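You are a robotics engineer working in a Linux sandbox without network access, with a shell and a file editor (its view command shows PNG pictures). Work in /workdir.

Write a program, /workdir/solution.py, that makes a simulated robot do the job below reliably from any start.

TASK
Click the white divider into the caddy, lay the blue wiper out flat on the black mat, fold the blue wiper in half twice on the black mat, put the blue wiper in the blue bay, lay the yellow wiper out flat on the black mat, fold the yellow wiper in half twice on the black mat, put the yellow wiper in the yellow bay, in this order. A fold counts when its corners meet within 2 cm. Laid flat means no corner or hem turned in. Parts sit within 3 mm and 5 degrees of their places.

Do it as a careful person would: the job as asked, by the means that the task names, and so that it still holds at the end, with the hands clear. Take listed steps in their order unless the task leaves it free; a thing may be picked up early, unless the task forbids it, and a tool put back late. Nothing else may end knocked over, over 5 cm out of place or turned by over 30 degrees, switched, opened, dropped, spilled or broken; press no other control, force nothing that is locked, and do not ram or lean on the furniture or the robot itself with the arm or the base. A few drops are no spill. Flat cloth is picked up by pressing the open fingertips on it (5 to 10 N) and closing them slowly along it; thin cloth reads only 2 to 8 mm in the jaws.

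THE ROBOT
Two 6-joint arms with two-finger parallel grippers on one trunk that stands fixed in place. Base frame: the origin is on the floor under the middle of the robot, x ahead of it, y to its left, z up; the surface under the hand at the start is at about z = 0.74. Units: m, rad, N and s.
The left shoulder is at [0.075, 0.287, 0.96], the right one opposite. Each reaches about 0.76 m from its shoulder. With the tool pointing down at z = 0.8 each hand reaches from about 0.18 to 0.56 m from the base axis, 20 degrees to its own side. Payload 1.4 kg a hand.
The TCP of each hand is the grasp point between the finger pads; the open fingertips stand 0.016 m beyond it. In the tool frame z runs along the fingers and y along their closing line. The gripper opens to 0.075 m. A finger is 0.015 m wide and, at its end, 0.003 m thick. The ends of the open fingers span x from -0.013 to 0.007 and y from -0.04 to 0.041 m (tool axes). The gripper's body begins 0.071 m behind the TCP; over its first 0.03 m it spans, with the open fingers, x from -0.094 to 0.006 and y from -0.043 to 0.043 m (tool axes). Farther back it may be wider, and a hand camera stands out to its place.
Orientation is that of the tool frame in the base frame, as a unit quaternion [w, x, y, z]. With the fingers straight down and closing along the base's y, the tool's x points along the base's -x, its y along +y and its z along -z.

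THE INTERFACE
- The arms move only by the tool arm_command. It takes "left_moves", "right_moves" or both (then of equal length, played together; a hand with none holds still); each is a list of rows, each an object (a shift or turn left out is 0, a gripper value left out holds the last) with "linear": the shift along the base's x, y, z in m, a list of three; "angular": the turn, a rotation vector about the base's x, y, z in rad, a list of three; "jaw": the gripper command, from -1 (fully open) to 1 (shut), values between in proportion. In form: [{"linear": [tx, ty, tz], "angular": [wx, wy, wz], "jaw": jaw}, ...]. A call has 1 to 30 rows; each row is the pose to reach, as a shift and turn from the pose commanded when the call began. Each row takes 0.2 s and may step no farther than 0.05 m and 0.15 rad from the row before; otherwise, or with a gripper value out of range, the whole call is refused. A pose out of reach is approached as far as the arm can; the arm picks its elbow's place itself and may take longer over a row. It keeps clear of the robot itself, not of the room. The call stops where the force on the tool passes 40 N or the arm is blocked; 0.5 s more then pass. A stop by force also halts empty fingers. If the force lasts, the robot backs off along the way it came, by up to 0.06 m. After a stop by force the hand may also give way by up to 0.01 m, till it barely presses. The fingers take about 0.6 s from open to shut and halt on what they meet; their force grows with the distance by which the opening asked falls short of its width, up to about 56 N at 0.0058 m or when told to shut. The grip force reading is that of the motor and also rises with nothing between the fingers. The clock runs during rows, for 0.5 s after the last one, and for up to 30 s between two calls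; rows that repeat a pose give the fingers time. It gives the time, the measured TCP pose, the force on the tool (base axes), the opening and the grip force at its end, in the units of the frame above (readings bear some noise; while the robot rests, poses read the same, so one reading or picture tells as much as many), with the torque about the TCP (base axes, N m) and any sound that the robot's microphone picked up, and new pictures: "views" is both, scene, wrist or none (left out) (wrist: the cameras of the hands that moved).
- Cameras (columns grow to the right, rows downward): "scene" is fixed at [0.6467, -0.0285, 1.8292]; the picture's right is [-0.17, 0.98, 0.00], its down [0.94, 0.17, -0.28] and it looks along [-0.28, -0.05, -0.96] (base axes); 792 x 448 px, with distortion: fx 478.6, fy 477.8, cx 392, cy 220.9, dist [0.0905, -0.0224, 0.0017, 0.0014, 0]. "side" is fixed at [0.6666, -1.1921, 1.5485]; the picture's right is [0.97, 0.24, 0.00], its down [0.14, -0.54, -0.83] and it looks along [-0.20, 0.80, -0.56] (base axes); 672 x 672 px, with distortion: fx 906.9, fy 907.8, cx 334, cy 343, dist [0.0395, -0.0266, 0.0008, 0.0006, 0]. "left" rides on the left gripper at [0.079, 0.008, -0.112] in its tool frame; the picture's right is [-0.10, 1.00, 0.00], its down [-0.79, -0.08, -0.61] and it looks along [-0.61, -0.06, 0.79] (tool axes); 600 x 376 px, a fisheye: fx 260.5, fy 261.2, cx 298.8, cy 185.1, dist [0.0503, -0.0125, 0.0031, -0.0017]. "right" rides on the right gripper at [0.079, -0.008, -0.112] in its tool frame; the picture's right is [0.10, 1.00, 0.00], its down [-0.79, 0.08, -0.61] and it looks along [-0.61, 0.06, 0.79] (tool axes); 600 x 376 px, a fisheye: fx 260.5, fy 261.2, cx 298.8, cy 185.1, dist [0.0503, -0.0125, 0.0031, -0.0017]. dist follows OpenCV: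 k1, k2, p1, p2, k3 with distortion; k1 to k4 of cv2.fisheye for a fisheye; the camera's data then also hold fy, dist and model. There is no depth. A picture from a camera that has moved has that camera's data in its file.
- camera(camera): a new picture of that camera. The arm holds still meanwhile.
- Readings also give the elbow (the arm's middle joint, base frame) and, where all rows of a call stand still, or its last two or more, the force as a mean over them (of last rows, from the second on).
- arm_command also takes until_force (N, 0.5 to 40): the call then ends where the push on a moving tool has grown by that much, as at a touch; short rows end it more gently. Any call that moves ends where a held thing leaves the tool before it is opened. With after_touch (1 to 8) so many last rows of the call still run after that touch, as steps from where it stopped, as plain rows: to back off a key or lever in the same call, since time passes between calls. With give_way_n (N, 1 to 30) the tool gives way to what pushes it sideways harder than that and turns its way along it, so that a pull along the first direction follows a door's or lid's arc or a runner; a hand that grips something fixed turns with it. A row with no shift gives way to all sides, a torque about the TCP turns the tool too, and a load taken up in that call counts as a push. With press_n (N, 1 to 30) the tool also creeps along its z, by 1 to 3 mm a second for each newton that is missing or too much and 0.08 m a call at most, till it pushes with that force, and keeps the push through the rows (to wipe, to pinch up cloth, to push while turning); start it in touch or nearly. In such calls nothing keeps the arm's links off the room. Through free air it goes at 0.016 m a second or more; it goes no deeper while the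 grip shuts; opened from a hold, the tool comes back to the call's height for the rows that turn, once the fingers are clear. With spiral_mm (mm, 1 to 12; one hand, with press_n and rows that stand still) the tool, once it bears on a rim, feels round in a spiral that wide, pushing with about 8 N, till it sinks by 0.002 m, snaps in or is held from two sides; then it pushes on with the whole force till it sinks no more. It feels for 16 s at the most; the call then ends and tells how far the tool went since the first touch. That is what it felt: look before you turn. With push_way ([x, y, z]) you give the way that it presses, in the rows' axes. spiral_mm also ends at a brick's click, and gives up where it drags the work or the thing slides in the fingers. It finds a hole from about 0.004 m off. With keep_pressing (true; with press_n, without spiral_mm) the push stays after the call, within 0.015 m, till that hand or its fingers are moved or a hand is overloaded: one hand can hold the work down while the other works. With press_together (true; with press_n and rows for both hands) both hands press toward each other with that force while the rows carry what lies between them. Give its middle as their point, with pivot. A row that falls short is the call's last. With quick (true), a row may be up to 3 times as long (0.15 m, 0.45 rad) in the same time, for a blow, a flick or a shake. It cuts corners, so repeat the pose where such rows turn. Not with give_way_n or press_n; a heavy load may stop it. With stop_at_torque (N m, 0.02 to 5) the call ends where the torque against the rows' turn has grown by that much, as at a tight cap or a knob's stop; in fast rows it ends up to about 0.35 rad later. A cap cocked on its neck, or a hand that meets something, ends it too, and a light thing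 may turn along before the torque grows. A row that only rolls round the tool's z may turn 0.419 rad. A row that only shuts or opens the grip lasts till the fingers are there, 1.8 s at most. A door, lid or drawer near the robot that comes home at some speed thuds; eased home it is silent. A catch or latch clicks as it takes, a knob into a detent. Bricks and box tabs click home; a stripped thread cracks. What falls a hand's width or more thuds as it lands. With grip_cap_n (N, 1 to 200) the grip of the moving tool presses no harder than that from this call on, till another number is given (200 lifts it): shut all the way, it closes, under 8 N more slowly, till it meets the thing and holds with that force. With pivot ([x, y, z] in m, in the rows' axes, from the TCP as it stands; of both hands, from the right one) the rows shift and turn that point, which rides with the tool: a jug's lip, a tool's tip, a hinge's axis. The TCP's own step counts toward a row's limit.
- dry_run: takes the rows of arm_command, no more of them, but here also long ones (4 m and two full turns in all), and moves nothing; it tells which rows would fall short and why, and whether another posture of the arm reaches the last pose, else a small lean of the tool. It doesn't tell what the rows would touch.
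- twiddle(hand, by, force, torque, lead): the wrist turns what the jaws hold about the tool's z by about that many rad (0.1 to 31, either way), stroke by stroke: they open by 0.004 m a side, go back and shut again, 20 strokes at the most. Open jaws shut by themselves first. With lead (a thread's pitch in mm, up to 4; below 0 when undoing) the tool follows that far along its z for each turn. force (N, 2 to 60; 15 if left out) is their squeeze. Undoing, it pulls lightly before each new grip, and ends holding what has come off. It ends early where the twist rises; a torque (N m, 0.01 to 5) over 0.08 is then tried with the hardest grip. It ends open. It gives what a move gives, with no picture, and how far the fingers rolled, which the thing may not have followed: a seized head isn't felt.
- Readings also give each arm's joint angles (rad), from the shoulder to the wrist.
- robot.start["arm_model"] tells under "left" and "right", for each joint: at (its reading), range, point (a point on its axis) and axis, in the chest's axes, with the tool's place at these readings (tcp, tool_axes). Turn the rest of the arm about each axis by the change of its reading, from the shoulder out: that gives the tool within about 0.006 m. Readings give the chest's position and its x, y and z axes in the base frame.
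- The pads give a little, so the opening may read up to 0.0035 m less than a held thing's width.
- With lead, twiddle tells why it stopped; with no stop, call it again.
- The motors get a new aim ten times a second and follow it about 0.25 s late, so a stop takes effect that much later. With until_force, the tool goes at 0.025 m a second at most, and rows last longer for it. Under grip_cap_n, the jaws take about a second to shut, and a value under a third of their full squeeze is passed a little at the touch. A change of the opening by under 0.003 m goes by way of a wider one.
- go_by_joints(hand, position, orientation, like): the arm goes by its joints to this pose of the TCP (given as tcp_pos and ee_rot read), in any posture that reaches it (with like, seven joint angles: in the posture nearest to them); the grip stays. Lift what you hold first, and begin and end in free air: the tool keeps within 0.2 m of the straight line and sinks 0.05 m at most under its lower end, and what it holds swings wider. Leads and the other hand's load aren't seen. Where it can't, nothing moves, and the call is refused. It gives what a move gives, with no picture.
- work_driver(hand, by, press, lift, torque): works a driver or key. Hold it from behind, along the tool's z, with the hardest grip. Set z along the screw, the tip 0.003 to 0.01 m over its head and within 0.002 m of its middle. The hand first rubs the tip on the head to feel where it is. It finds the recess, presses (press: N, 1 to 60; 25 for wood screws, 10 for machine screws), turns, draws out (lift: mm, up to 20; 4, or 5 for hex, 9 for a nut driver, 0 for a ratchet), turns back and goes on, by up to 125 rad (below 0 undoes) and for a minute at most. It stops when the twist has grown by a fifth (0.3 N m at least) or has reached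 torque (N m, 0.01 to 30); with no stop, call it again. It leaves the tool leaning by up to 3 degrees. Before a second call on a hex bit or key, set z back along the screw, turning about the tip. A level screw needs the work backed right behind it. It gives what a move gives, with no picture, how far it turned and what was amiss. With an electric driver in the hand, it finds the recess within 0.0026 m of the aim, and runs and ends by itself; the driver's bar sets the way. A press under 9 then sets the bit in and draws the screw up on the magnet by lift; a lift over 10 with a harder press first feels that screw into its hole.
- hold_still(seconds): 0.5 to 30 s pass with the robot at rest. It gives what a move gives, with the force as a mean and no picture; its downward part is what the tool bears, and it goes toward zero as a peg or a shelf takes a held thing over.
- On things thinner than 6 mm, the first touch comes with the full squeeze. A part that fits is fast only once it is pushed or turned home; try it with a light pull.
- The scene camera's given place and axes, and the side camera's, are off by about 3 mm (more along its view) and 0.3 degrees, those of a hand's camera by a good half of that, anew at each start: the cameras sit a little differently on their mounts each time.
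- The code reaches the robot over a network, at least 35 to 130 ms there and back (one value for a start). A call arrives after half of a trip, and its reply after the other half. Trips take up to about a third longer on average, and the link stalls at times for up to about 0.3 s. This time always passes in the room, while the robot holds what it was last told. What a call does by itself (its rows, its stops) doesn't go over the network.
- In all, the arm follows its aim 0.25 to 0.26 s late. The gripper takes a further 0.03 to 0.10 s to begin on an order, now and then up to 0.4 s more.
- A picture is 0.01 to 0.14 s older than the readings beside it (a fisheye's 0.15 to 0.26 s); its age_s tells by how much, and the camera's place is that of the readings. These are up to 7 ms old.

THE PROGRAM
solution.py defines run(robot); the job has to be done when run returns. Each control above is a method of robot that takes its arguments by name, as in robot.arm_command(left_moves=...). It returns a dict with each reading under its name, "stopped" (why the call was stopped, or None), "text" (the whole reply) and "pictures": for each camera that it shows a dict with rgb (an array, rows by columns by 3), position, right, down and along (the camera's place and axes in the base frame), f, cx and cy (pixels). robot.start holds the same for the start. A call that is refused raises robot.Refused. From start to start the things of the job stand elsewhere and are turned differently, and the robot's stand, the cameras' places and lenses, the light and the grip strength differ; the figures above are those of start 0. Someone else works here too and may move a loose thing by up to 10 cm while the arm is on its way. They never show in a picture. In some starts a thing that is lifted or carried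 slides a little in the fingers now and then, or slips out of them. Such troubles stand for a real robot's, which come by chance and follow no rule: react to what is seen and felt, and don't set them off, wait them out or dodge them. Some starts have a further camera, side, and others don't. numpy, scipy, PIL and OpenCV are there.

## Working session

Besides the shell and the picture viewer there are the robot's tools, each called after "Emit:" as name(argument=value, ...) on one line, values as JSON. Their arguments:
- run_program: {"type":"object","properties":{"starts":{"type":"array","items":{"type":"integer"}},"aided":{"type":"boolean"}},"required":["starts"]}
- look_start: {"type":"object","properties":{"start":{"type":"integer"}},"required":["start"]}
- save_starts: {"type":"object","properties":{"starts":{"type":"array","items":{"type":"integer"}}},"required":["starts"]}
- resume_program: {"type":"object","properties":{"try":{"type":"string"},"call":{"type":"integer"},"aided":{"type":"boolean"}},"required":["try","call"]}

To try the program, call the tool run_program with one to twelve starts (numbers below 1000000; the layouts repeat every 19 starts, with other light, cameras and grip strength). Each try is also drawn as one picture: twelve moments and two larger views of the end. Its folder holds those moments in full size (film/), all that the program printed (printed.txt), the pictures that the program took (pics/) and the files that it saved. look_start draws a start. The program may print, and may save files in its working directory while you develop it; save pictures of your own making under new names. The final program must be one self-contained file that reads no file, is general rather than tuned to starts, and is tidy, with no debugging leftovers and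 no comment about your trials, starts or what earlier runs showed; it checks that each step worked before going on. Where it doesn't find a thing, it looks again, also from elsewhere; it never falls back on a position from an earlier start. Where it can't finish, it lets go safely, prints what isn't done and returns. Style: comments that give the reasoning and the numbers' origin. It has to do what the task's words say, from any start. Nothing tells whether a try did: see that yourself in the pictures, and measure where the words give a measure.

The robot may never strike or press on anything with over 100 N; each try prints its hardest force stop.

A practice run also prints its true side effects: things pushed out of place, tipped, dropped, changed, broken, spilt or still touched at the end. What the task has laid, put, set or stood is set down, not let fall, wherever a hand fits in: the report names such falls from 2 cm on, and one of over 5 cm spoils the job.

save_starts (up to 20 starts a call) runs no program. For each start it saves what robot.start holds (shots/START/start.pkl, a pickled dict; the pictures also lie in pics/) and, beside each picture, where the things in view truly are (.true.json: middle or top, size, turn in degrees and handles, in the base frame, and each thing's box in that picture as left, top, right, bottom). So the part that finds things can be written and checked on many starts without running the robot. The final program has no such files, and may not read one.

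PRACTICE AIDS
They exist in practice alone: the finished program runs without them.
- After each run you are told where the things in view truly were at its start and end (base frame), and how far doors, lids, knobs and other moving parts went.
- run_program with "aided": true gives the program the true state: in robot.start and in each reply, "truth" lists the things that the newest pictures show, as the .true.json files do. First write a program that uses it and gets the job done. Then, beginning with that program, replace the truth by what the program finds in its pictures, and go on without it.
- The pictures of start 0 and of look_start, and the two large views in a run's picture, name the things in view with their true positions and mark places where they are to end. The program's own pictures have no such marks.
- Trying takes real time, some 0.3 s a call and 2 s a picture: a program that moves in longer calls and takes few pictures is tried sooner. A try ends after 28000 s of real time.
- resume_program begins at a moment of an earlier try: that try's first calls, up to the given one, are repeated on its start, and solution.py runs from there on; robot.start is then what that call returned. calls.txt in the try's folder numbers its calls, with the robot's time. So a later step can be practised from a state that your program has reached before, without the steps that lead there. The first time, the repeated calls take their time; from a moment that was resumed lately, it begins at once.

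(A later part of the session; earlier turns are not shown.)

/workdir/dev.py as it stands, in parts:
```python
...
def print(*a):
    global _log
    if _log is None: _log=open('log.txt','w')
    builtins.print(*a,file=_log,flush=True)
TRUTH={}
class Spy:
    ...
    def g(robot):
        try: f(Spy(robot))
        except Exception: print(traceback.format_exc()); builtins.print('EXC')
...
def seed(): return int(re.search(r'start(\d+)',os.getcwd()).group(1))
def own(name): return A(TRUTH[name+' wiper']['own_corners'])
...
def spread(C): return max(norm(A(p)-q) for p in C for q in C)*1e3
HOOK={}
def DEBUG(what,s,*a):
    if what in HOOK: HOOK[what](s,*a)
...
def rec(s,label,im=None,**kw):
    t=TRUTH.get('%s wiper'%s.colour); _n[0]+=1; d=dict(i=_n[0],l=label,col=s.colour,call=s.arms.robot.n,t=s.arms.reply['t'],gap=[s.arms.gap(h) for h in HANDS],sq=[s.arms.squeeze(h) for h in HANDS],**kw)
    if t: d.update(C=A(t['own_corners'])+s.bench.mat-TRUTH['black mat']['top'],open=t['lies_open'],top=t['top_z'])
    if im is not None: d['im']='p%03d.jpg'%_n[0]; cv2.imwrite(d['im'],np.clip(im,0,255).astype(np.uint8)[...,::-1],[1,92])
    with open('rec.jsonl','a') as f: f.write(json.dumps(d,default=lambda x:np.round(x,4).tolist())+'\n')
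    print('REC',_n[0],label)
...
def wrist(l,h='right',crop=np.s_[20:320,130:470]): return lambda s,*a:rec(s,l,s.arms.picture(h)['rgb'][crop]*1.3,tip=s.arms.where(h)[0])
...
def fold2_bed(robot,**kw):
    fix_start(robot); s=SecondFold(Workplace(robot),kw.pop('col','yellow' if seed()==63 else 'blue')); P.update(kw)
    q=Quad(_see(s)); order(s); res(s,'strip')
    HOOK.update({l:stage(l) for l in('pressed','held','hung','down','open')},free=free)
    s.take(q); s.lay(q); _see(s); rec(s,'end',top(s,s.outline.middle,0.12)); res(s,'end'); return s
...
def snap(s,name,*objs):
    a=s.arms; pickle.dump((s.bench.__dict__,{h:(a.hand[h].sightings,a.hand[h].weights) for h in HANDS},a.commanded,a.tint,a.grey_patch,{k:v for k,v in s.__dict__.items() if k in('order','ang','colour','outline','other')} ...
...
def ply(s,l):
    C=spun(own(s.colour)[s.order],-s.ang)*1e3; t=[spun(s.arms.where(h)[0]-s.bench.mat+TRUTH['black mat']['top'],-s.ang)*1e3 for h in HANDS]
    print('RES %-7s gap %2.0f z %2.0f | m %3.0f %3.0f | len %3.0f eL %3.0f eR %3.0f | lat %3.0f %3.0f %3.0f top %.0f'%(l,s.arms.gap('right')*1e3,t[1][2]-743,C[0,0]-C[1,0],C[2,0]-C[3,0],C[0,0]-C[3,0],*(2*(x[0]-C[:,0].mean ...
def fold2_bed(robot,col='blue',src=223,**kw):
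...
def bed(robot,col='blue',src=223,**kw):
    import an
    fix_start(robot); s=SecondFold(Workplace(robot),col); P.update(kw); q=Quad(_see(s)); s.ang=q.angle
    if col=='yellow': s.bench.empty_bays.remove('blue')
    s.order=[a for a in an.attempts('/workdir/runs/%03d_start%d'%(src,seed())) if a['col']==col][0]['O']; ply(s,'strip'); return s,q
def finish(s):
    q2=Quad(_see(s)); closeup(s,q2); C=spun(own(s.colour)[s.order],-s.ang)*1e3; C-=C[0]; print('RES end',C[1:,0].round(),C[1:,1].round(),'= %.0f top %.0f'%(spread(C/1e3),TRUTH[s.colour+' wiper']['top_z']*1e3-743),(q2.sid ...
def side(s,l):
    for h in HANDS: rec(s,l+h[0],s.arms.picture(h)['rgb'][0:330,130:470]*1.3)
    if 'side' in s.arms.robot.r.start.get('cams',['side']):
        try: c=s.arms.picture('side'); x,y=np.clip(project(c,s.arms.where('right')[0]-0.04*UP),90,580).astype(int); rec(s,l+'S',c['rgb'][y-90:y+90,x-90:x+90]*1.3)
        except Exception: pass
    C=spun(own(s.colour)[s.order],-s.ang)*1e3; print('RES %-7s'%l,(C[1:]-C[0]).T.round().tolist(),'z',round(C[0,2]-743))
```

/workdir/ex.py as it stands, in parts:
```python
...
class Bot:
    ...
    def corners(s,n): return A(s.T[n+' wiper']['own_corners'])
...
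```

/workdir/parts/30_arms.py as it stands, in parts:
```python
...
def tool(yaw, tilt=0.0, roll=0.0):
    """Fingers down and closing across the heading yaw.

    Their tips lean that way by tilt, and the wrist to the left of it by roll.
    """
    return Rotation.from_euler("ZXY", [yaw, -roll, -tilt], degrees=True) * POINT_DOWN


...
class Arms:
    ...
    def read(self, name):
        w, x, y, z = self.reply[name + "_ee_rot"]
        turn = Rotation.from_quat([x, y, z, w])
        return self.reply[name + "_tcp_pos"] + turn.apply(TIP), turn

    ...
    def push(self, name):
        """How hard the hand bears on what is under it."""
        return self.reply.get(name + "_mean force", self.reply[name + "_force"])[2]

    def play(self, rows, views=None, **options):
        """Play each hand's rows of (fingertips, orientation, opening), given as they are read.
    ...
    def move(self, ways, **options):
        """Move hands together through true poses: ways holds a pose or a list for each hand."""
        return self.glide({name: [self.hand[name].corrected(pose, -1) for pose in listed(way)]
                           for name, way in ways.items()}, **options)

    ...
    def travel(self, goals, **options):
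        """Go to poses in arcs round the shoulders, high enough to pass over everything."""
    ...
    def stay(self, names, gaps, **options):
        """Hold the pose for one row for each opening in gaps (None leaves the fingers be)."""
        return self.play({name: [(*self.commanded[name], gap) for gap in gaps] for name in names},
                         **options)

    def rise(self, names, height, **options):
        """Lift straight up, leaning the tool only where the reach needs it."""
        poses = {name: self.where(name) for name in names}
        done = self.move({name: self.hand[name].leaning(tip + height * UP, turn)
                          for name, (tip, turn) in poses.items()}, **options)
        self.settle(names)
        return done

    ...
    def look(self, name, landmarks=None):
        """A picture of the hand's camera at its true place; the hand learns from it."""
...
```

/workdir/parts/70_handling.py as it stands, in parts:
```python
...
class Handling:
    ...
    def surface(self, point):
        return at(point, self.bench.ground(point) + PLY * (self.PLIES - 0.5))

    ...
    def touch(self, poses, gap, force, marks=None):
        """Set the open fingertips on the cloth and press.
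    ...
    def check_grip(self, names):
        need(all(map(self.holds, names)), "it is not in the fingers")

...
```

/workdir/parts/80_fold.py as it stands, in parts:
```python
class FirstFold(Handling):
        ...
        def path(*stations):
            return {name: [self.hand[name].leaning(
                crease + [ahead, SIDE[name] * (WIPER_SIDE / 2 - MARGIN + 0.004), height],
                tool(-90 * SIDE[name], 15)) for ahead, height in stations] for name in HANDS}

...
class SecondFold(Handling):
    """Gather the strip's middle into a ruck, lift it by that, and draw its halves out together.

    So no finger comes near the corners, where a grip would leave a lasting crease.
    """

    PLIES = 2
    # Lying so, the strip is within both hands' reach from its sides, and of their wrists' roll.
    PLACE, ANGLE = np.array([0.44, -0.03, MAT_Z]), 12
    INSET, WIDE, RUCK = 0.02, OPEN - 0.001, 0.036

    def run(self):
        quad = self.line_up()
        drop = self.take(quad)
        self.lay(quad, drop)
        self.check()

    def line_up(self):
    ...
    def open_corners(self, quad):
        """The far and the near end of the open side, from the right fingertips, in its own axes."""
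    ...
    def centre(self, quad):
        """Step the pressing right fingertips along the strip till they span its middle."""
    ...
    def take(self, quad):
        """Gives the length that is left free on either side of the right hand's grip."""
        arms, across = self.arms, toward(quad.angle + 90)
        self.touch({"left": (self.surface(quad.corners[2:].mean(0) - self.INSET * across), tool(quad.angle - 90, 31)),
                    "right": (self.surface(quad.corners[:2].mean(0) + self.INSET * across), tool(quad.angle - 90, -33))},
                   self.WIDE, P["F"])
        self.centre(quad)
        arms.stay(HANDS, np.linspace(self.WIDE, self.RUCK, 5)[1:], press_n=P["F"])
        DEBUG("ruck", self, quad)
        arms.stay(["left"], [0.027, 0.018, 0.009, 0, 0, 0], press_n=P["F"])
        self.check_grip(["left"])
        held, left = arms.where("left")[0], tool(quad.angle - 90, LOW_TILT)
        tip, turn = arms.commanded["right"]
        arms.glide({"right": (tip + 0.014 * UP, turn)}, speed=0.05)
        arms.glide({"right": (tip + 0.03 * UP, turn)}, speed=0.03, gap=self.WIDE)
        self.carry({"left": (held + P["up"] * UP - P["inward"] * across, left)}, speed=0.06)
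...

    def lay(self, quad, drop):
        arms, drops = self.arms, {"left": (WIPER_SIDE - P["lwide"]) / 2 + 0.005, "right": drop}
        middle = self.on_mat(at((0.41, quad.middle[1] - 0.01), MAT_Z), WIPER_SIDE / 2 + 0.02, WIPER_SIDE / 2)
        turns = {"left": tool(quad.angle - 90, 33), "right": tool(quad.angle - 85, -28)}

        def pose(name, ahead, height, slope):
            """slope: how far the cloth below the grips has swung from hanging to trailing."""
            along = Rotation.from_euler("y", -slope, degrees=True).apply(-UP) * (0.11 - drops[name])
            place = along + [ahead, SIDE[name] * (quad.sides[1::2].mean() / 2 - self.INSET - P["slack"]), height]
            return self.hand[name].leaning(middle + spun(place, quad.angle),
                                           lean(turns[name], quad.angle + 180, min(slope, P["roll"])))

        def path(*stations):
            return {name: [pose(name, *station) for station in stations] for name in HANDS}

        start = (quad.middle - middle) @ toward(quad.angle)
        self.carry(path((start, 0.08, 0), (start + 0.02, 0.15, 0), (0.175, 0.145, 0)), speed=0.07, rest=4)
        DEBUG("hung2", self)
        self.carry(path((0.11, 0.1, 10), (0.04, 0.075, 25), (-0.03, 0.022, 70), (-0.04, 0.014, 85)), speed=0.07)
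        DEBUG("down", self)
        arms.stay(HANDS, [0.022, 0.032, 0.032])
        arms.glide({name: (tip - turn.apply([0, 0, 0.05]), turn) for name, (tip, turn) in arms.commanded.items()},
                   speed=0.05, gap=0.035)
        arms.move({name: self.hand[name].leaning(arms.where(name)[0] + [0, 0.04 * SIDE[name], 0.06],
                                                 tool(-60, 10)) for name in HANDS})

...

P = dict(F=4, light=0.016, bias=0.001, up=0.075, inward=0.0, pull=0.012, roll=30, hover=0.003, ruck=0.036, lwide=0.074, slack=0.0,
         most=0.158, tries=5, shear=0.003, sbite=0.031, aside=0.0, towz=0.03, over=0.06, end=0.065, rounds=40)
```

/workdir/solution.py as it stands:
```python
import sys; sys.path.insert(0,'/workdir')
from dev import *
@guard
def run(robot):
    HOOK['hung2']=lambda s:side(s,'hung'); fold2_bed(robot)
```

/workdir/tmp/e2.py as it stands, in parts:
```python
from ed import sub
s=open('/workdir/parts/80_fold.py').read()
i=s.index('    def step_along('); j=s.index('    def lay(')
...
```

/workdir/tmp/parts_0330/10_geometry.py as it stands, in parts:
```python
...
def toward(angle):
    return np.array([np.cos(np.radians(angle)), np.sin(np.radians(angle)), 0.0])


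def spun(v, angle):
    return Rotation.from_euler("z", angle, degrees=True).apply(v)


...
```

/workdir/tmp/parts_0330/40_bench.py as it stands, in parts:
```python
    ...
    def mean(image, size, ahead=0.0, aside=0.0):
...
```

```bash
cd /workdir; ./res 234; python3 an.py runs 234 . 200
```

```text
234_start128
         ~^^^^^^^^^^^^
RES strip   gap 30 z 188 | m   1   0 | len 286 eL -274 eR -941 | lat   2   4   7 top 10
RES tips    gap 74 z  4 | m   1   1 | len 287 eL  -6 eR  -0 | lat   2   4   6 top 10
RES tips    gap 74 z  4 | m   2   1 | len 286 eL  -7 eR   5 | lat   2   4   5 top 9
RES ruck    gap 35 z  3 | m   3  -1 | len 248 eL  -5 eR   5 | lat   2   5   7 top 27
RES tent    gap 74 z 24 | m   3   8 | len 215 eL -11 eR  -2 | lat   3  25  13 top 88
RES tips    gap 74 z  1 | m   3  11 | len 215 eL -12 eR  -3 | lat   3  28  13 top 88
RES tips    gap 36 z  2 | m   3  10 | len 211 eL -15 eR  -6 | lat   3  27  11 top 88
RES tips    gap 36 z  1 | m   3  11 | len 211 eL -16 eR  -1 | lat   3  26  11 top 88
RES lifted  gap 35 z 11 | m   4  11 | len 212 eL -14 eR   2 | lat   3  27  11 top 88
RES tips    gap  0 z 10 | m   4  10 | len 209 eL -17 eR  -0 | lat   3  26  10 top 88
    raise Trouble(otherwise)
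dev.Trouble: it is not in the fingers
03:38:29
03:38:30
```

View /workdir/tmp/a.png

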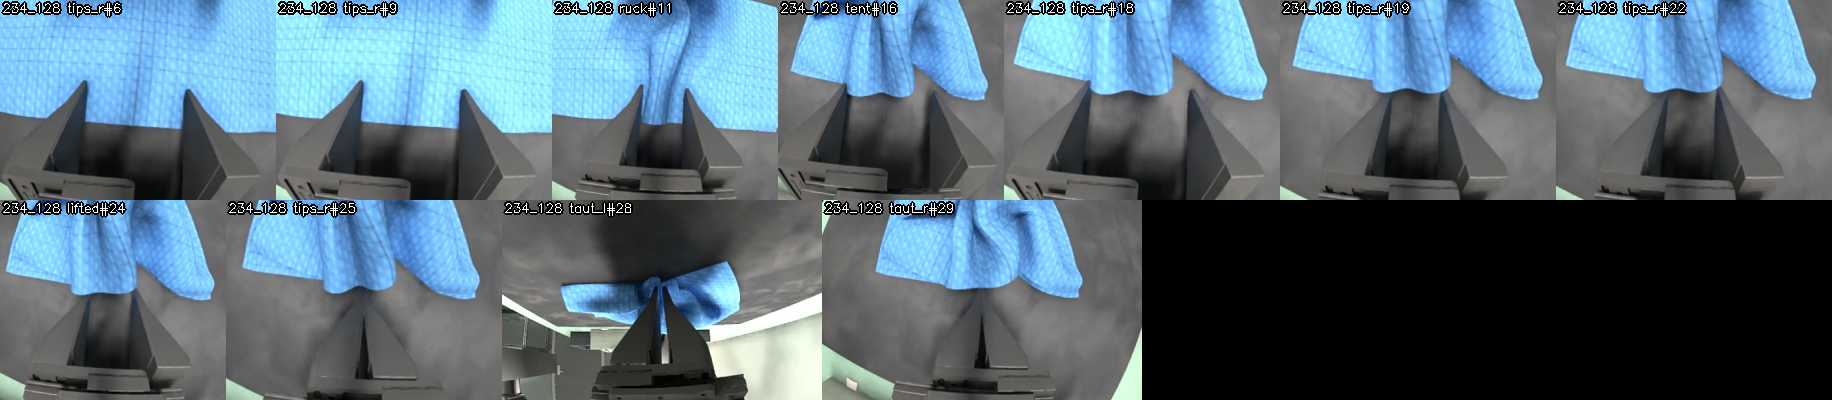

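```bash
cd /workdir; for n in 218 219 220 221 222; do ./res $n | cut -c1-100 | head -30; tail -n +4 runs/${n}_*/solution.py | cut -c1-260; done
```

```text
218_start104
         ~^^^^^^^^^^^^
    raise Trouble("it is not inside its bay")
dev.Trouble: it is not inside its bay
03:38:49
def run(robot):
    fix_start(robot); w=Workplace(robot); P.update(most=0.2); FirstFold(w,'blue').run(); SecondFold(w,'blue').run(); Stow(w,'blue').run()
219_start104
         ~^^^^^^^^^^^^
RES strip       0    0   2 |   -2   -3   1 | -277    0   1 | -278   12   1 = 278 top 15 open 0.50
RES call 8
RES crease      0    0   2 |    0   -4   1 | -274    0   1 | -274   17   1 = 276 top 31 open 0.44
RES call 16
RES held        0    0   1 |   18    0   1 | -157   -2   1 | -175   12   1 = 195 top 52 open 0.34
RES end         0    0   3 |   18    3   2 |   -5   -5   4 |   13   16   2 = 29 top 32 open 0.27
TypeError: Handling.turn() takes 5 positional arguments but 6 were given
03:38:49
def run(robot):
    fix_start(robot); w=Workplace(robot); P.update(most=0.2); s=SecondFold(w,'blue'); q=s.line_up(); order(s); s.ang=q.angle; res(s,'strip'); print('RES call',robot.n)
    s.take_crease(q); res(s,'crease'); print('RES call',robot.n)
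    d=s.take_hems(q); res(s,'held'); s.lay(q,d); s.check(); res(s,'end'); Stow(w,'blue').run(); res(s,'stowed')
220_start104
RES strip       0    0   2 |   -2   -3   1 | -277    0   1 | -278   12   1 = 278 top 15 open 0.50
RES crease      0    0   3 |    1   -4   1 | -277  -14   1 | -276    2   1 = 279 top 26 open 0.45
RES snap A 10
RES hover    gap 73.9 F  0.8 z 12.0 | m far   2 near  -2 | len 249 e  -3 | lat  -5 -13   5 top 71
RES g        gap 50.2 F  1.2 z 11.6 | m far   3 near   4 | len 235 e -12 | lat  -4 -18  -0 top 71
RES g        gap 35.9 F  0.9 z 11.6 | m far   2 near   5 | len 225 e -18 | lat  -4 -24  -4 top 71
RES g        gap 26.7 F  0.8 z 11.2 | m far   2 near   6 | len 220 e -21 | lat  -5 -25  -6 top 71
RES g        gap 18.9 F  0.2 z  9.4 | m far   4 near   6 | len 211 e -24 | lat  -4 -26  -7 top 71
RES g        gap 13.3 F -1.0 z  9.7 | m far   3 near   5 | len 206 e -25 | lat  -5 -27  -8 top 71
RES g        gap  8.6 F  0.1 z 10.4 | m far   3 near   4 | len 200 e -25 | lat  -5 -26  -9 top 71
RES g        gap  6.8 F  0.5 z 11.6 | m far   2 near   1 | len 196 e -28 | lat  -5 -27  -9 top 71
RES g        gap  3.8 F  0.5 z 11.5 | m far   3 near   1 | len 195 e -28 | lat  -4 -26  -8 top 72
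03:38:49
def run(robot):
    fix_start(robot); w=Workplace(robot); P.update(most=0.2); s=SecondFold(w,'blue'); q=s.line_up(); order(s); s.ang=q.angle; res(s,'strip')
    s.take_crease(q); res(s,'crease'); snap(s,'A',q)
    a=s.arms; across=toward(q.angle+90); held,left=a.where('left')[0],tool(q.angle-90,LOW_TILT)
    s.carry({'left':(held+0.055*UP,left)},speed=0.06); right=tool(q.angle-90,-35)
    a.travel({'right':(at(q.corners[:2].mean(0)+0.01*across,MAT_Z+0.055),right)},gap=0.074,views='wrist')
    tip,pts=s.around_tips('right',q); mid=(pts[:,0].min()+pts[:,0].max())/2
    hem=max(pts[np.abs(pts[:,0]-mid-side*0.047)<0.003,1].min(initial=0.04) for side in(1,-1))
    spot=at(tip+spun([mid,hem+0.02,0],q.angle),MAT_Z+0.012)
    a.move({'right':[(spot+h*UP,right) for h in(0.03,0)]},speed=0.05,views='wrist'); a.look('right'); gee(s,'hover')
    for g in(0.05,0.036,0.028,0.02,0.014,0.01,0.007,0): a.stay(['right'],[g,g],views='wrist'); gee(s,'g')
221_start104
RES hover    gap 73.9 F  1.2 z 11.4 | m far   3 near  -2 | len 250 e  -5 | lat  -5 -13   4 top 71
RES press    gap 73.9 F  3.8 z  6.8 | m far   3 near  -2 | len 249 e  -4 | lat  -5 -14   2 top 71
RES gp       gap 60.5 F  7.1 z  6.5 | m far   1 near  -1 | len 236 e  -5 | lat  -4 -14   1 top 71
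RES gp       gap 47.1 F  7.5 z  6.1 | m far   0 near   0 | len 224 e  -7 | lat  -5 -13  -1 top 71
RES gp       gap 35.6 F  8.5 z  5.9 | m far   0 near   1 | len 213 e  -8 | lat  -5 -12  -1 top 71
RES snap B 8
RES up       gap 35.6 F  1.8 z  7.1 | m far   0 near   1 | len 213 e  -7 | lat  -5 -12  -1 top 71
RES g        gap 26.5 F  3.1 z  7.0 | m far  -1 near   0 | len 204 e  -8 | lat  -5 -15  -2 top 71
RES g        gap 14.0 F  3.6 z  7.2 | m far   2 near   1 | len 193 e -10 | lat  -5 -15  -3 top 71
RES g        gap  8.4 F  2.8 z  7.0 | m far   2 near   1 | len 185 e -12 | lat  -5 -16  -2 top 71
RES g        gap  3.8 F  3.0 z  7.1 | m far   3 near   0 | len 183 e -13 | lat  -4 -15  -2 top 71
RES end         0    0   4 |    5   -3   1 |  -20  -32  11 |  -15  -13   3 = 39 top 26 open 0.27
03:38:49
def run(robot):
    s,q=restore(robot,'A',SecondFold); a=s.arms; spot,right=to_hover(s,q)
    a.stay(['right'],[None]*4,press_n=6,views='wrist'); gee(s,'press')
    for g in(0.06,0.048,0.036): a.stay(['right'],[g,g],press_n=6,views='wrist'); gee(s,'gp')
    snap(s,'B',q)
    a.rise(['right'],0.008,views='wrist'); gee(s,'up')
    for g in(0.024,0.014,0.008,0): a.stay(['right'],[g,g],views='wrist'); gee(s,'g')
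    s.lay(q,np.ptp(s.open_corners(q)[:,0])/2-0.004); P['most']=0.2; s.check(); res(s,'end')
222_start104
RES strip       0    0   2 |   -2   -3   1 | -277    0   1 | -278   12   1 = 278 top 15 open 0.50
RES crease      0    0   2 |    0   -4   1 | -276    1   1 | -273   22   1 = 277 top 34 open 0.46
RES held        0    0   3 |   15   -3   1 | -176   -5   1 | -179   12   1 = 196 top 45 open 0.34
RES end         0    0  16 |   14    0  14 |  -13    0  17 |    9   22   7 = 33 top 29 open 0.26
RES stowed      0    0   5 |    4   17   8 |    5   10   5 |  -18   24   7 = 31 top 31 open 0.26
03:38:49
def run(robot):
    fix_start(robot); w=Workplace(robot); P.update(most=0.2); s=SecondFold(w,'blue'); q=s.line_up(); order(s); s.ang=q.angle; res(s,'strip')
    s.take_crease(q); res(s,'crease')
    d=s.take_hems(q); res(s,'held'); s.lay(q,d); s.check(); res(s,'end'); Stow(w,'blue').run(); res(s,'stowed')
```

```bash
cd /workdir; cat > solution.py <<'E'
import sys; sys.path.insert(0,'/workdir')
from dev import *
@guard
def run(robot):
    s,q=bed(robot); a=s.arms; across=toward(q.angle+90); ang=q.angle; P['F']=8
    s.touch({"left": (s.surface(q.corners[2:].mean(0) - s.INSET * across), tool(ang - 90, 31)),"right": (s.surface(q.corners[:2].mean(0) + s.INSET * across), tool(ang - 90, -33))}, s.WIDE, 8)
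    s.centre(q); snap(s,'T',q)
    def st(l): wrist(l)(s); ply(s,l)
    for g in([0.065,0.055,0.045,0.036],[0.031,0.026],[0.022,0.018],[0.014,0.011],[0.007,0,0]):
        a.stay(HANDS,g+g[-1:],press_n=10,views='wrist'); st('g'); print('RES     torque',a.reply['right_ft_torque'],a.push('right'))
    HOOK['hung2']=lambda s:side(s,'hung'); s.lay(q,0.105); finish(s)
E
```

```text
(no output)
```

Emit:
resume_program(try="223_start128", call=68, aided=true)

```text
start 128: the program ran to its end; ended at 273 s after 27 calls; force stops 0; side effects: none; picture: runs/235_start128/film.png
truly, at the start (base frame, m): white divider middle [0.412, -0.226, 0.771], turned 3.0 degrees; blue wiper middle [0.345, 0.321, 0.76], its own corners [[0.291, 0.409, 0.741], [0.311, 0.308, 0.741], [0.344, 0.225, 0.741], [0.411, 0.392, 0.743]], 31% lying open; black mat top [0.47, 0.01, 0.743], turned -90.0 degrees; blue bay top [0.356, -0.36, 0.744], turned -90.0 degrees; yellow wiper middle [0.646, 0.305, 0.756], its own corners [[0.602, 0.373, 0.741], [0.701, 0.328, 0.741], [0.721, 0.206, 0.741], [0.52, 0.295, 0.741]], 36% lying open; yellow bay top [0.544, -0.36, 0.744], turned -90.0 degrees; wiper caddy middle [0.45, -0.36, 0.758], turned -90.0 degrees
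truly, at the end (base frame, m): white divider middle [0.415, -0.248, 0.77], turned 0.0 degrees; blue wiper middle [0.42, -0.035, 0.748], its own corners [[0.521, -0.055, 0.744], [0.505, -0.067, 0.744], [0.497, -0.079, 0.745], [0.509, -0.062, 0.75]], 27% lying open; black mat top [0.47, 0.01, 0.743], turned -90.0 degrees; blue bay top [0.356, -0.36, 0.744], turned -90.0 degrees; yellow wiper middle [0.646, 0.305, 0.756], its own corners [[0.602, 0.373, 0.741], [0.701, 0.328, 0.741], [0.721, 0.206, 0.741], [0.52, 0.295, 0.741]], 36% lying open; yellow bay top [0.544, -0.36, 0.744], turned -90.0 degrees; wiper caddy middle [0.45, -0.36, 0.758], turned -90.0 degrees
```

```bash
cd /workdir; ./res 235; python3 an.py runs 235 'g|hung|fold2|close' 280
```

```text
235_start128
RES strip   gap 30 z 188 | m   1   0 | len 286 eL -274 eR -941 | lat   2   4   7 top 10
RES snap T 9
RES g       gap 35 z  3 | m   2  -0 | len 246 eL  -5 eR   3 | lat   3   6   7 top 30
RES     torque [-0.16, 0.03, 0.01] 10.38
RES g       gap 28 z  3 | m   3  -0 | len 238 eL  -6 eR   2 | lat   3   4   5 top 33
RES     torque [-0.02, -0.08, 0.06] 10.98
RES g       gap 18 z  2 | m   5  -0 | len 234 eL  -3 eR   1 | lat   4   4   5 top 35
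RES     torque [-0.2, -0.06, -0.05] 12.59
RES g       gap 10 z  4 | m   8  -0 | len 240 eL  -1 eR  -2 | lat   2   5   6 top 37
RES     torque [-1.0, -0.5, -0.26] 14.0
RES g       gap  4 z  4 | m  10   1 | len 236 eL  -1 eR  -3 | lat   1   3   4 top 38
RES     torque [-1.01, -0.27, 0.0] 12.18
RES hung    [[10.0, -19.0, -13.0], [-1.0, -10.0, -13.0], [20.0, 15.0, 12.0]] z 2
RES end [-14. -30. -19.] [ -3. -16.  -7.] = 34 top 25 [157. 147. 131. 138.]
03:41:41
03:41:41
```

View /workdir/tmp/a.png

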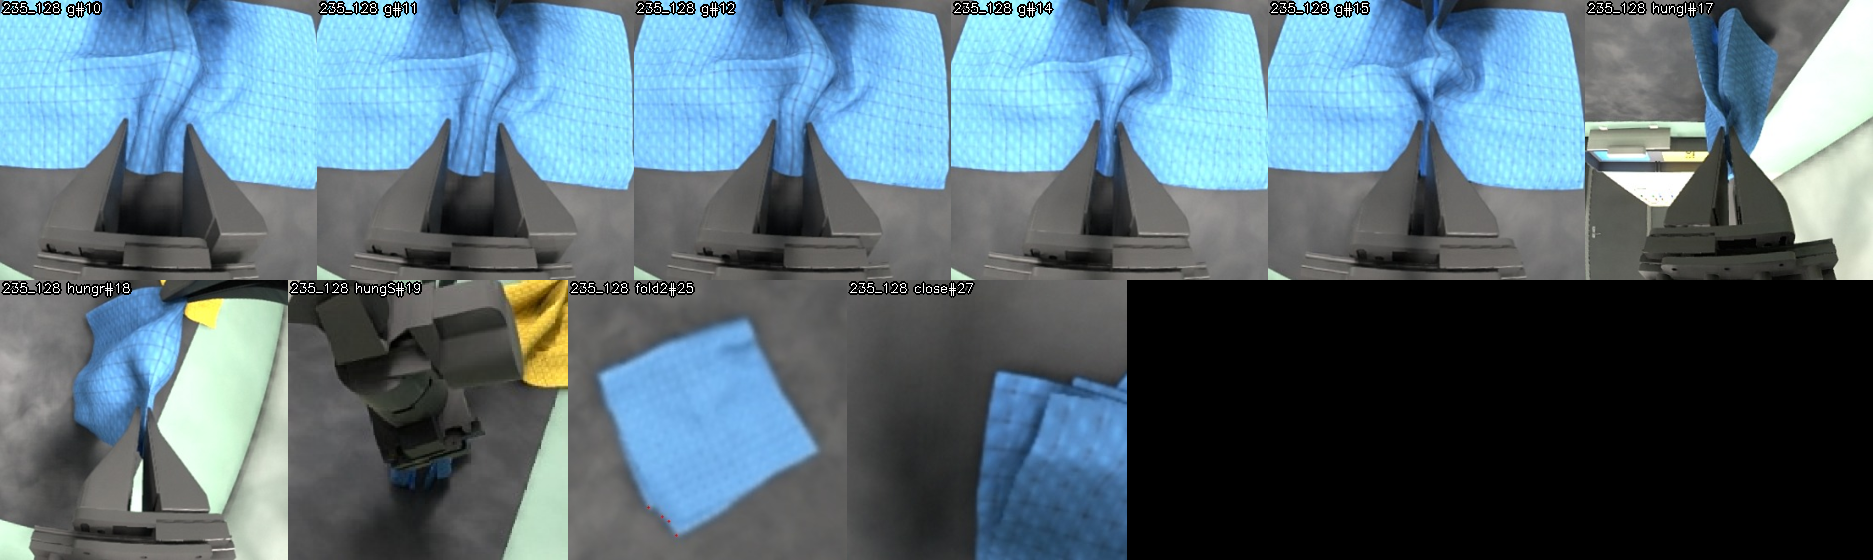

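```bash
cd /workdir; tail -2 runs/235_start128/calls.txt | cut -c1-100; cat >> dev.py <<'E'
def rel(s,l):
    C=spun(own(s.colour)[s.order]-at(s.bench.mat,0.743),-s.ang)*1e3; o=C[0].round(); C-=C[0]; print('RES %-8s'%l,o,C[1:,0].round(),C[1:,1].round(),'= %.0f top %.0f'%(spread(C/1e3),TRUTH[s.colour+' wiper']['top_z']*1e3-743))
E
cat > solution.py <<'E'
import sys; sys.path.insert(0,'/workdir')
from dev import *
@guard
def run(robot):
    s,q=bed(robot); a=s.arms; ang=q.angle; hand=s.hand['right']; rel(s,'start'); k=q.corners[0]
    p=lambda x,z,y=0.035:hand.pose(at(k+spun([x,y,0],ang),MAT_Z+z),ang,10)
    a.travel({'right':p(0.015,0.06)},gap=0.035,views='wrist'); a.look('right')
    for x,d,z in((0.014,0.015,0.015),(0.016,0.015,0.011),(0.025,0.015,0.008),(0.04,-0.02,0.011),(0.035,-0.02,0.008)):
        a.move({'right':[p(x,0.04),p(x,z)]},speed=0.04,rest=2); a.move({'right':p(x+d,z)},speed=0.02,views='wrist'); c=a.look('right'); rec(s,'roll',c['rgb'][0:260,130:470]*1.3); rel(s,'%d z%.0f'%(d*1e3,c['hand'][0][2]*1e3-743))
        a.move({'right':p(x+d,0.04)},speed=0.04,views='wrist'); a.look('right'); rel(s,' up')
    finish(s)
E
```

```text
94 271.5 s arm_command
95 273.3 s arm_command
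```

Emit:
resume_program(try="235_start128", call=93, aided=true)

```text
start 128: the program ran to its end; ended at 323 s after 21 calls; force stops 0; side effects: none; picture: runs/236_start128/film.png
truly, at the start (base frame, m): white divider middle [0.412, -0.226, 0.771], turned 3.0 degrees; blue wiper middle [0.345, 0.321, 0.76], its own corners [[0.291, 0.409, 0.741], [0.311, 0.308, 0.741], [0.344, 0.225, 0.741], [0.411, 0.392, 0.743]], 31% lying open; black mat top [0.47, 0.01, 0.743], turned -90.0 degrees; blue bay top [0.356, -0.36, 0.744], turned -90.0 degrees; yellow wiper middle [0.646, 0.305, 0.756], its own corners [[0.602, 0.373, 0.741], [0.701, 0.328, 0.741], [0.721, 0.206, 0.741], [0.52, 0.295, 0.741]], 36% lying open; yellow bay top [0.544, -0.36, 0.744], turned -90.0 degrees; wiper caddy middle [0.45, -0.36, 0.758], turned -90.0 degrees
truly, at the end (base frame, m): white divider middle [0.415, -0.248, 0.77], turned 0.0 degrees; blue wiper middle [0.407, -0.049, 0.748], its own corners [[0.504, -0.082, 0.746], [0.49, -0.088, 0.744], [0.482, -0.099, 0.744], [0.489, -0.088, 0.751]], 27% lying open; black mat top [0.47, 0.01, 0.743], turned -90.0 degrees; blue bay top [0.356, -0.36, 0.744], turned -90.0 degrees; yellow wiper middle [0.646, 0.305, 0.756], its own corners [[0.602, 0.373, 0.741], [0.701, 0.328, 0.741], [0.721, 0.206, 0.741], [0.52, 0.295, 0.741]], 36% lying open; yellow bay top [0.544, -0.36, 0.744], turned -90.0 degrees; wiper caddy middle [0.45, -0.36, 0.758], turned -90.0 degrees
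```

```bash
cd /workdir; ./res 236; python3 an.py runs 236 . 200
```

```text
236_start128
RES strip   gap 35 z 177 | m  14 -13 | len  20 eL -114 eR -1158 | lat  -1 -10  -3 top 25
RES start    [ 16. -82.   1.] [-14. -32. -20.] [ -1. -10.  -3.] = 34 top 25
RES 15 z15   [ 16. -82.   1.] [-14. -32. -20.] [ -1. -10.  -3.] = 34 top 25
RES  up      [ 16. -82.   1.] [-14. -32. -20.] [ -1. -10.  -3.] = 34 top 25
RES 15 z11   [ 16. -82.   1.] [-14. -32. -20.] [ -1. -10.  -3.] = 34 top 24
RES  up      [ 16. -82.   1.] [-14. -32. -20.] [ -1. -10.  -3.] = 34 top 24
RES 15 z8    [ 20. -80.   1.] [-13. -32. -19.] [ -1. -12.  -5.] = 34 top 26
RES  up      [ 20. -80.   1.] [-13. -32. -19.] [ -1. -12.  -5.] = 34 top 24
RES -20 z10  [  6. -87.   3.] [-16. -27. -15.] [ 0. -7. -0.] = 28 top 23
RES  up      [  6. -87.   3.] [-15. -27. -15.] [-0. -7. -0.] = 28 top 23
RES -20 z7   [-11. -98.   3.] [-16. -27. -15.] [ 2. -5.  1.] = 28 top 23
RES  up      [-11. -98.   3.] [-16. -27. -15.] [ 2. -5.  1.] = 28 top 23
RES end [-16. -27. -15.] [ 2. -5.  1.] = 28 top 23 [158. 149. 133. 140.]
03:44:44
03:44:44
```

View /workdir/tmp/a.png

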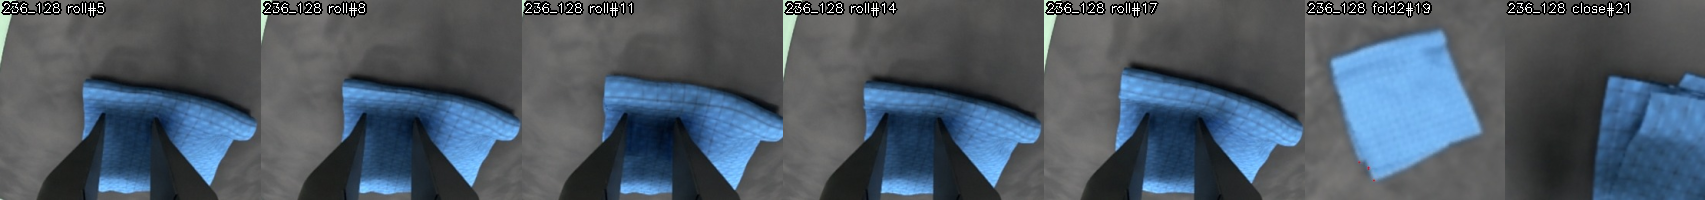

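```bash
cd /workdir/tmp; python3 - <<'E'
f='/workdir/parts/80_fold.py'; s=open(f).read()
i=s.index('        arms.stay(HANDS, np.linspace(self.WIDE, self.RUCK, 5)[1:]'); j=s.index('    def lay(')
s=s[:i]+'''        rows = {name: [(tip + SIDE[name] * min(k / 2, 1) * P["pull"] * across, turn, gap)
                       for k, gap in enumerate([self.WIDE, *np.linspace(self.WIDE, P["ruck"], 7), P["ruck"]])]
                for name, (tip, turn) in arms.commanded.items()}
        arms.play(rows, press_n=P["F"], views="wrist")
        DEBUG("ruck", self, quad)
        arms.rise(HANDS, P["light"], speed=0.04, rest=1)
        DEBUG("lifted", self, quad)
        arms.stay(HANDS, [*np.linspace(P["ruck"], P["hold"], 5)[1:], P["hold"], P["hold"]], views="wrist")
        corners = self.open_corners(quad)
        DEBUG("held", self, quad)
        self.check_grip(HANDS)
        DEBUG("taut", self, quad)
        return (WIPER_SIDE - self.WIDE) / 2 + 0.005

'''+s[j:]
s=s.replace('light=0.016, bias=0.001','light=0.008, hold=0.0, bias=0.003').replace('pull=0.012','pull=0.007').replace('ruck=0.036','ruck=0.022')
s=s.replace('self.surface(quad.corners[2:].mean(0) - self.INSET * across)','self.surface(quad.corners[2:].mean(0) - self.INSET * across + P["bias"] * toward(quad.angle))').replace('self.surface(quad.corners[:2].mean(0) + self.INSET * across)','self.surface(quad.corners[:2].mean(0) + self.INSET * across + P["bias"] * toward(quad.angle))')
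s=s.replace('INSET, WIDE, RUCK = 0.02,','INSET, WIDE, RUCK = 0.017,')
open(f,'w').write(s)
E
cd ..; sed -i "s/| lat %3.0f %3.0f %3.0f top %.0f'%(l,s.arms.gap('right')\*1e3,t\[1\]\[2\]-743,\(.*\)TRUTH\[s.colour+' wiper'\]\['top_z'\]\*1e3-743))/| lat %3.0f %3.0f %3.0f top %.0f span %.0f inset %.0f'%(l,s.arms.gap('right')*1e3,t[1][2]-743,\1TRUTH[s.colour+' wiper']['top_z']*1e3-743,t[0][1]-t[1][1],t[1][1]-C[:,1].mean()))/" dev.py; cat > solution.py <<'E'
import sys; sys.path.insert(0,'/workdir')
from dev import *
@guard
def run(robot):
    HOOK['hung2']=lambda s:side(s,'hung'); HOOK['taut']=lambda *a:0; fold2_bed(robot,**{128:{},125:dict(hold=0.0),129:dict(hold=0.006)}[seed()])
E
```

```text
(no output)
```

Emit:
resume_program(try="223_start128", call=68, aided=true)

```text
start 128: the program ran to its end; ended at 265 s after 23 calls; force stops 0; side effects: none; picture: runs/237_start128/film.png
truly, at the start (base frame, m): white divider middle [0.412, -0.226, 0.771], turned 3.0 degrees; blue wiper middle [0.345, 0.321, 0.76], its own corners [[0.291, 0.409, 0.741], [0.311, 0.308, 0.741], [0.344, 0.225, 0.741], [0.411, 0.392, 0.743]], 31% lying open; black mat top [0.47, 0.01, 0.743], turned -90.0 degrees; blue bay top [0.356, -0.36, 0.744], turned -90.0 degrees; yellow wiper middle [0.646, 0.305, 0.756], its own corners [[0.602, 0.373, 0.741], [0.701, 0.328, 0.741], [0.721, 0.206, 0.741], [0.52, 0.295, 0.741]], 36% lying open; yellow bay top [0.544, -0.36, 0.744], turned -90.0 degrees; wiper caddy middle [0.45, -0.36, 0.758], turned -90.0 degrees
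truly, at the end (base frame, m): white divider middle [0.416, -0.248, 0.77], turned 0.0 degrees; blue wiper middle [0.422, -0.039, 0.747], its own corners [[0.521, -0.066, 0.744], [0.501, -0.083, 0.745], [0.497, -0.09, 0.745], [0.508, -0.076, 0.747]], 28% lying open; black mat top [0.47, 0.01, 0.743], turned -90.0 degrees; blue bay top [0.356, -0.36, 0.744], turned -90.0 degrees; yellow wiper middle [0.646, 0.305, 0.756], its own corners [[0.602, 0.373, 0.741], [0.701, 0.328, 0.741], [0.721, 0.206, 0.741], [0.52, 0.295, 0.741]], 36% lying open; yellow bay top [0.544, -0.36, 0.744], turned -90.0 degrees; wiper caddy middle [0.45, -0.36, 0.758], turned -90.0 degrees
```

```bash
cd /workdir; ./res 237; python3 an.py runs 237 . 200
```

```text
237_start128
RES strip   gap 30 z 188 | m   1   0 | len 286 eL -274 eR -941 | lat   2   4   7 top 10 span 1079 inset -356
RES tips    gap 74 z  4 | m   1   1 | len 286 eL  -0 eR   5 | lat   2   4   5 top 9 span 108 inset 16
RES ruck    gap 22 z  3 | m   4   1 | len 239 eL   1 eR   5 | lat   1   4   6 top 29 span 110 inset 14
RES lifted  gap 25 z  5 | m   6   1 | len 242 eL  -3 eR   4 | lat   1   4   6 top 29 span 119 inset 12
RES tips    gap  4 z  7 | m   8   1 | len 235 eL -12 eR  -8 | lat  -3  -9  -8 top 31 span 116 inset 15
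RES hung    [[15.0, 3.0, 2.0], [-9.0, -8.0, -6.0], [22.0, 18.0, 17.0]] z 9
RES end [-15. -30. -24.] [ -6. -16. -10.] = 34 top 18
03:46:49
03:46:49
```

View /workdir/tmp/a.png

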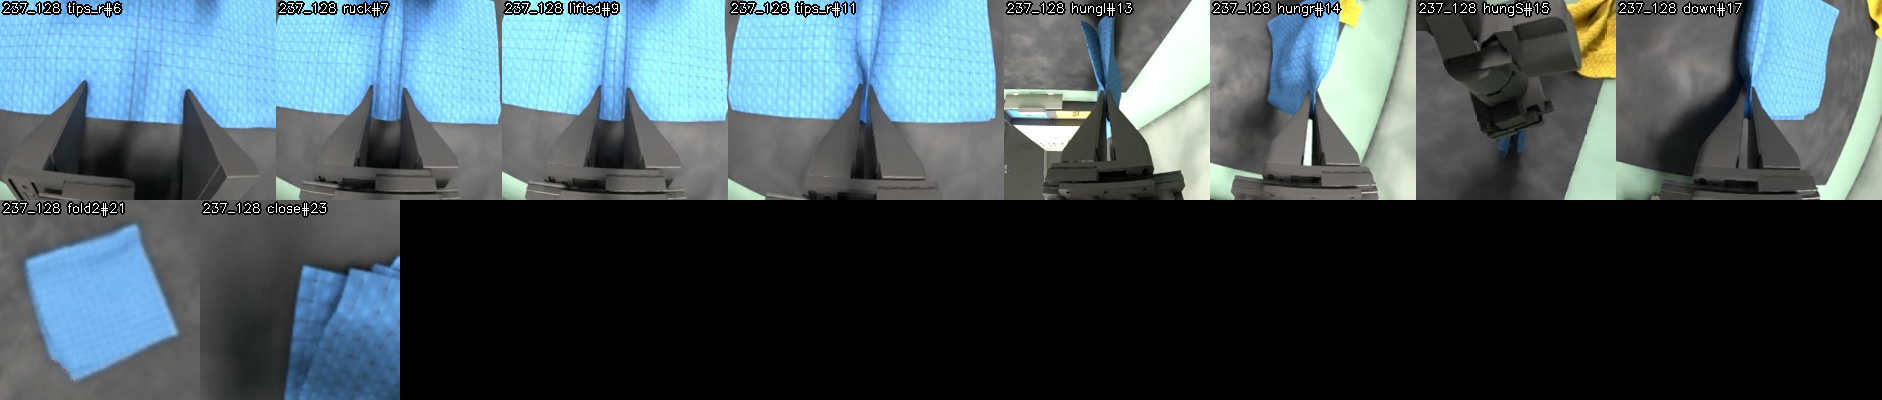

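```bash
cd /workdir; cat > solution.py <<'E'
import sys; sys.path.insert(0,'/workdir')
from dev import *
@guard
def run(robot):
    HOOK['hung2']=lambda s:side(s,'hung'); HOOK['taut']=lambda *a:0; fold2_bed(robot,bias=0.007,pull=0.005,**{128:{},125:dict(hold=0.0),129:dict(hold=0.006)}[seed()])
E
```

```text
(no output)
```

Emit:
resume_program(try="223_start128", call=68, aided=true)

```text
start 128: the program ran to its end; ended at 268 s after 22 calls; force stops 0; side effects: none; picture: runs/238_start128/film.png
truly, at the start (base frame, m): white divider middle [0.412, -0.226, 0.771], turned 3.0 degrees; blue wiper middle [0.345, 0.321, 0.76], its own corners [[0.291, 0.409, 0.741], [0.311, 0.308, 0.741], [0.344, 0.225, 0.741], [0.411, 0.392, 0.743]], 31% lying open; black mat top [0.47, 0.01, 0.743], turned -90.0 degrees; blue bay top [0.356, -0.36, 0.744], turned -90.0 degrees; yellow wiper middle [0.646, 0.305, 0.756], its own corners [[0.602, 0.373, 0.741], [0.701, 0.328, 0.741], [0.721, 0.206, 0.741], [0.52, 0.295, 0.741]], 36% lying open; yellow bay top [0.544, -0.36, 0.744], turned -90.0 degrees; wiper caddy middle [0.45, -0.36, 0.758], turned -90.0 degrees
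truly, at the end (base frame, m): white divider middle [0.416, -0.247, 0.77], turned 0.0 degrees; blue wiper middle [0.419, -0.043, 0.747], its own corners [[0.507, -0.088, 0.747], [0.504, -0.082, 0.746], [0.497, -0.091, 0.744], [0.497, -0.093, 0.748]], 27% lying open; black mat top [0.47, 0.01, 0.743], turned -90.0 degrees; blue bay top [0.356, -0.36, 0.744], turned -90.0 degrees; yellow wiper middle [0.646, 0.305, 0.756], its own corners [[0.602, 0.373, 0.741], [0.701, 0.328, 0.741], [0.721, 0.206, 0.741], [0.52, 0.295, 0.741]], 36% lying open; yellow bay top [0.544, -0.36, 0.744], turned -90.0 degrees; wiper caddy middle [0.45, -0.36, 0.758], turned -90.0 degrees
```

Emit:
resume_program(try="223_start125", call=72, aided=true)

```text
start 125: the program ran to its end; ended at 279 s after 22 calls; force stops 0; side effects: none; picture: runs/239_start125/film.png
truly, at the start (base frame, m): white divider middle [0.37, -0.22, 0.771], turned 0.0 degrees; blue wiper middle [0.295, 0.321, 0.76], its own corners [[0.241, 0.409, 0.741], [0.261, 0.308, 0.741], [0.294, 0.225, 0.741], [0.361, 0.392, 0.743]], 31% lying open; black mat top [0.42, 0.01, 0.743], turned -90.0 degrees; blue bay top [0.306, -0.36, 0.744], turned -90.0 degrees; yellow wiper middle [0.557, 0.359, 0.758], its own corners [[0.553, 0.424, 0.742], [0.609, 0.351, 0.741], [0.625, 0.281, 0.741], [0.429, 0.354, 0.741]], 32% lying open; yellow bay top [0.494, -0.36, 0.744], turned -90.0 degrees; wiper caddy middle [0.4, -0.36, 0.758], turned -90.0 degrees
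truly, at the end (base frame, m): white divider middle [0.317, -0.251, 0.771], turned -2.0 degrees; blue wiper middle [0.43, -0.037, 0.748], its own corners [[0.526, -0.073, 0.744], [0.516, -0.065, 0.744], [0.508, -0.075, 0.746], [0.514, -0.082, 0.746]], 27% lying open; black mat top [0.42, 0.01, 0.743], turned -90.0 degrees; blue bay top [0.306, -0.36, 0.744], turned -90.0 degrees; yellow wiper middle [0.557, 0.359, 0.758], its own corners [[0.553, 0.424, 0.742], [0.609, 0.351, 0.741], [0.625, 0.281, 0.741], [0.429, 0.354, 0.741]], 32% lying open; yellow bay top [0.494, -0.36, 0.744], turned -90.0 degrees; wiper caddy middle [0.4, -0.36, 0.758], turned -90.0 degrees
```

```bash
cd /workdir; ./res 238 239; python3 an.py runs 238,239 'ruck|tips|hung[lr]|down|fold2|close' 190
```

```text
238_start128
RES strip   gap 30 z 188 | m   1   0 | len 286 eL -274 eR -941 | lat   2   4   7 top 10 span 1079 inset -356
RES tips    gap 74 z  4 | m   1   1 | len 286 eL   7 eR  13 | lat   2   4   5 top 9 span 108 inset 17
RES ruck    gap 22 z  3 | m   2   1 | len 234 eL   3 eR  11 | lat   3   1   2 top 28 span 107 inset 17
RES lifted  gap 22 z  5 | m   3   1 | len 234 eL   1 eR   9 | lat   2   1   2 top 29 span 114 inset 15
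RES tips    gap  6 z  5 | m   9   1 | len 226 eL   4 eR  10 | lat  -1   3   4 top 32 span 113 inset 20
RES hung    [[10.0, -3.0, -3.0], [-3.0, 7.0, 9.0], [14.0, 3.0, -2.0]] z 21
RES end [-11. -10.  -1.] [-2.  0.  7.] = 13 top 24
239_start125
RES strip   gap 30 z 182 | m   4  -2 | len 288 eL -353 eR -926 | lat   1   1   2 top 10 span 1103 inset -377
RES tips    gap 74 z 10 | m   5  -2 | len 287 eL  10 eR  11 | lat   2   2   3 top 10 span 107 inset 16
RES ruck    gap 20 z  9 | m   5  -3 | len 235 eL   9 eR  10 | lat   2   1   1 top 31 span 106 inset 15
RES lifted  gap 22 z 11 | m   5  -2 | len 234 eL   7 eR  11 | lat   2   4   4 top 29 span 117 inset 15
RES tips    gap  4 z 10 | m  12  -2 | len 222 eL   9 eR  12 | lat   0  11  12 top 31 span 116 inset 20
RES hung    [[16.0, -11.0, -11.0], [-9.0, 7.0, 14.0], [22.0, 5.0, 2.0]] z 16
RES end [-14. -18.  -8.] [-6.  3. 10.] = 18 top 22
03:53:20
03:53:20
```

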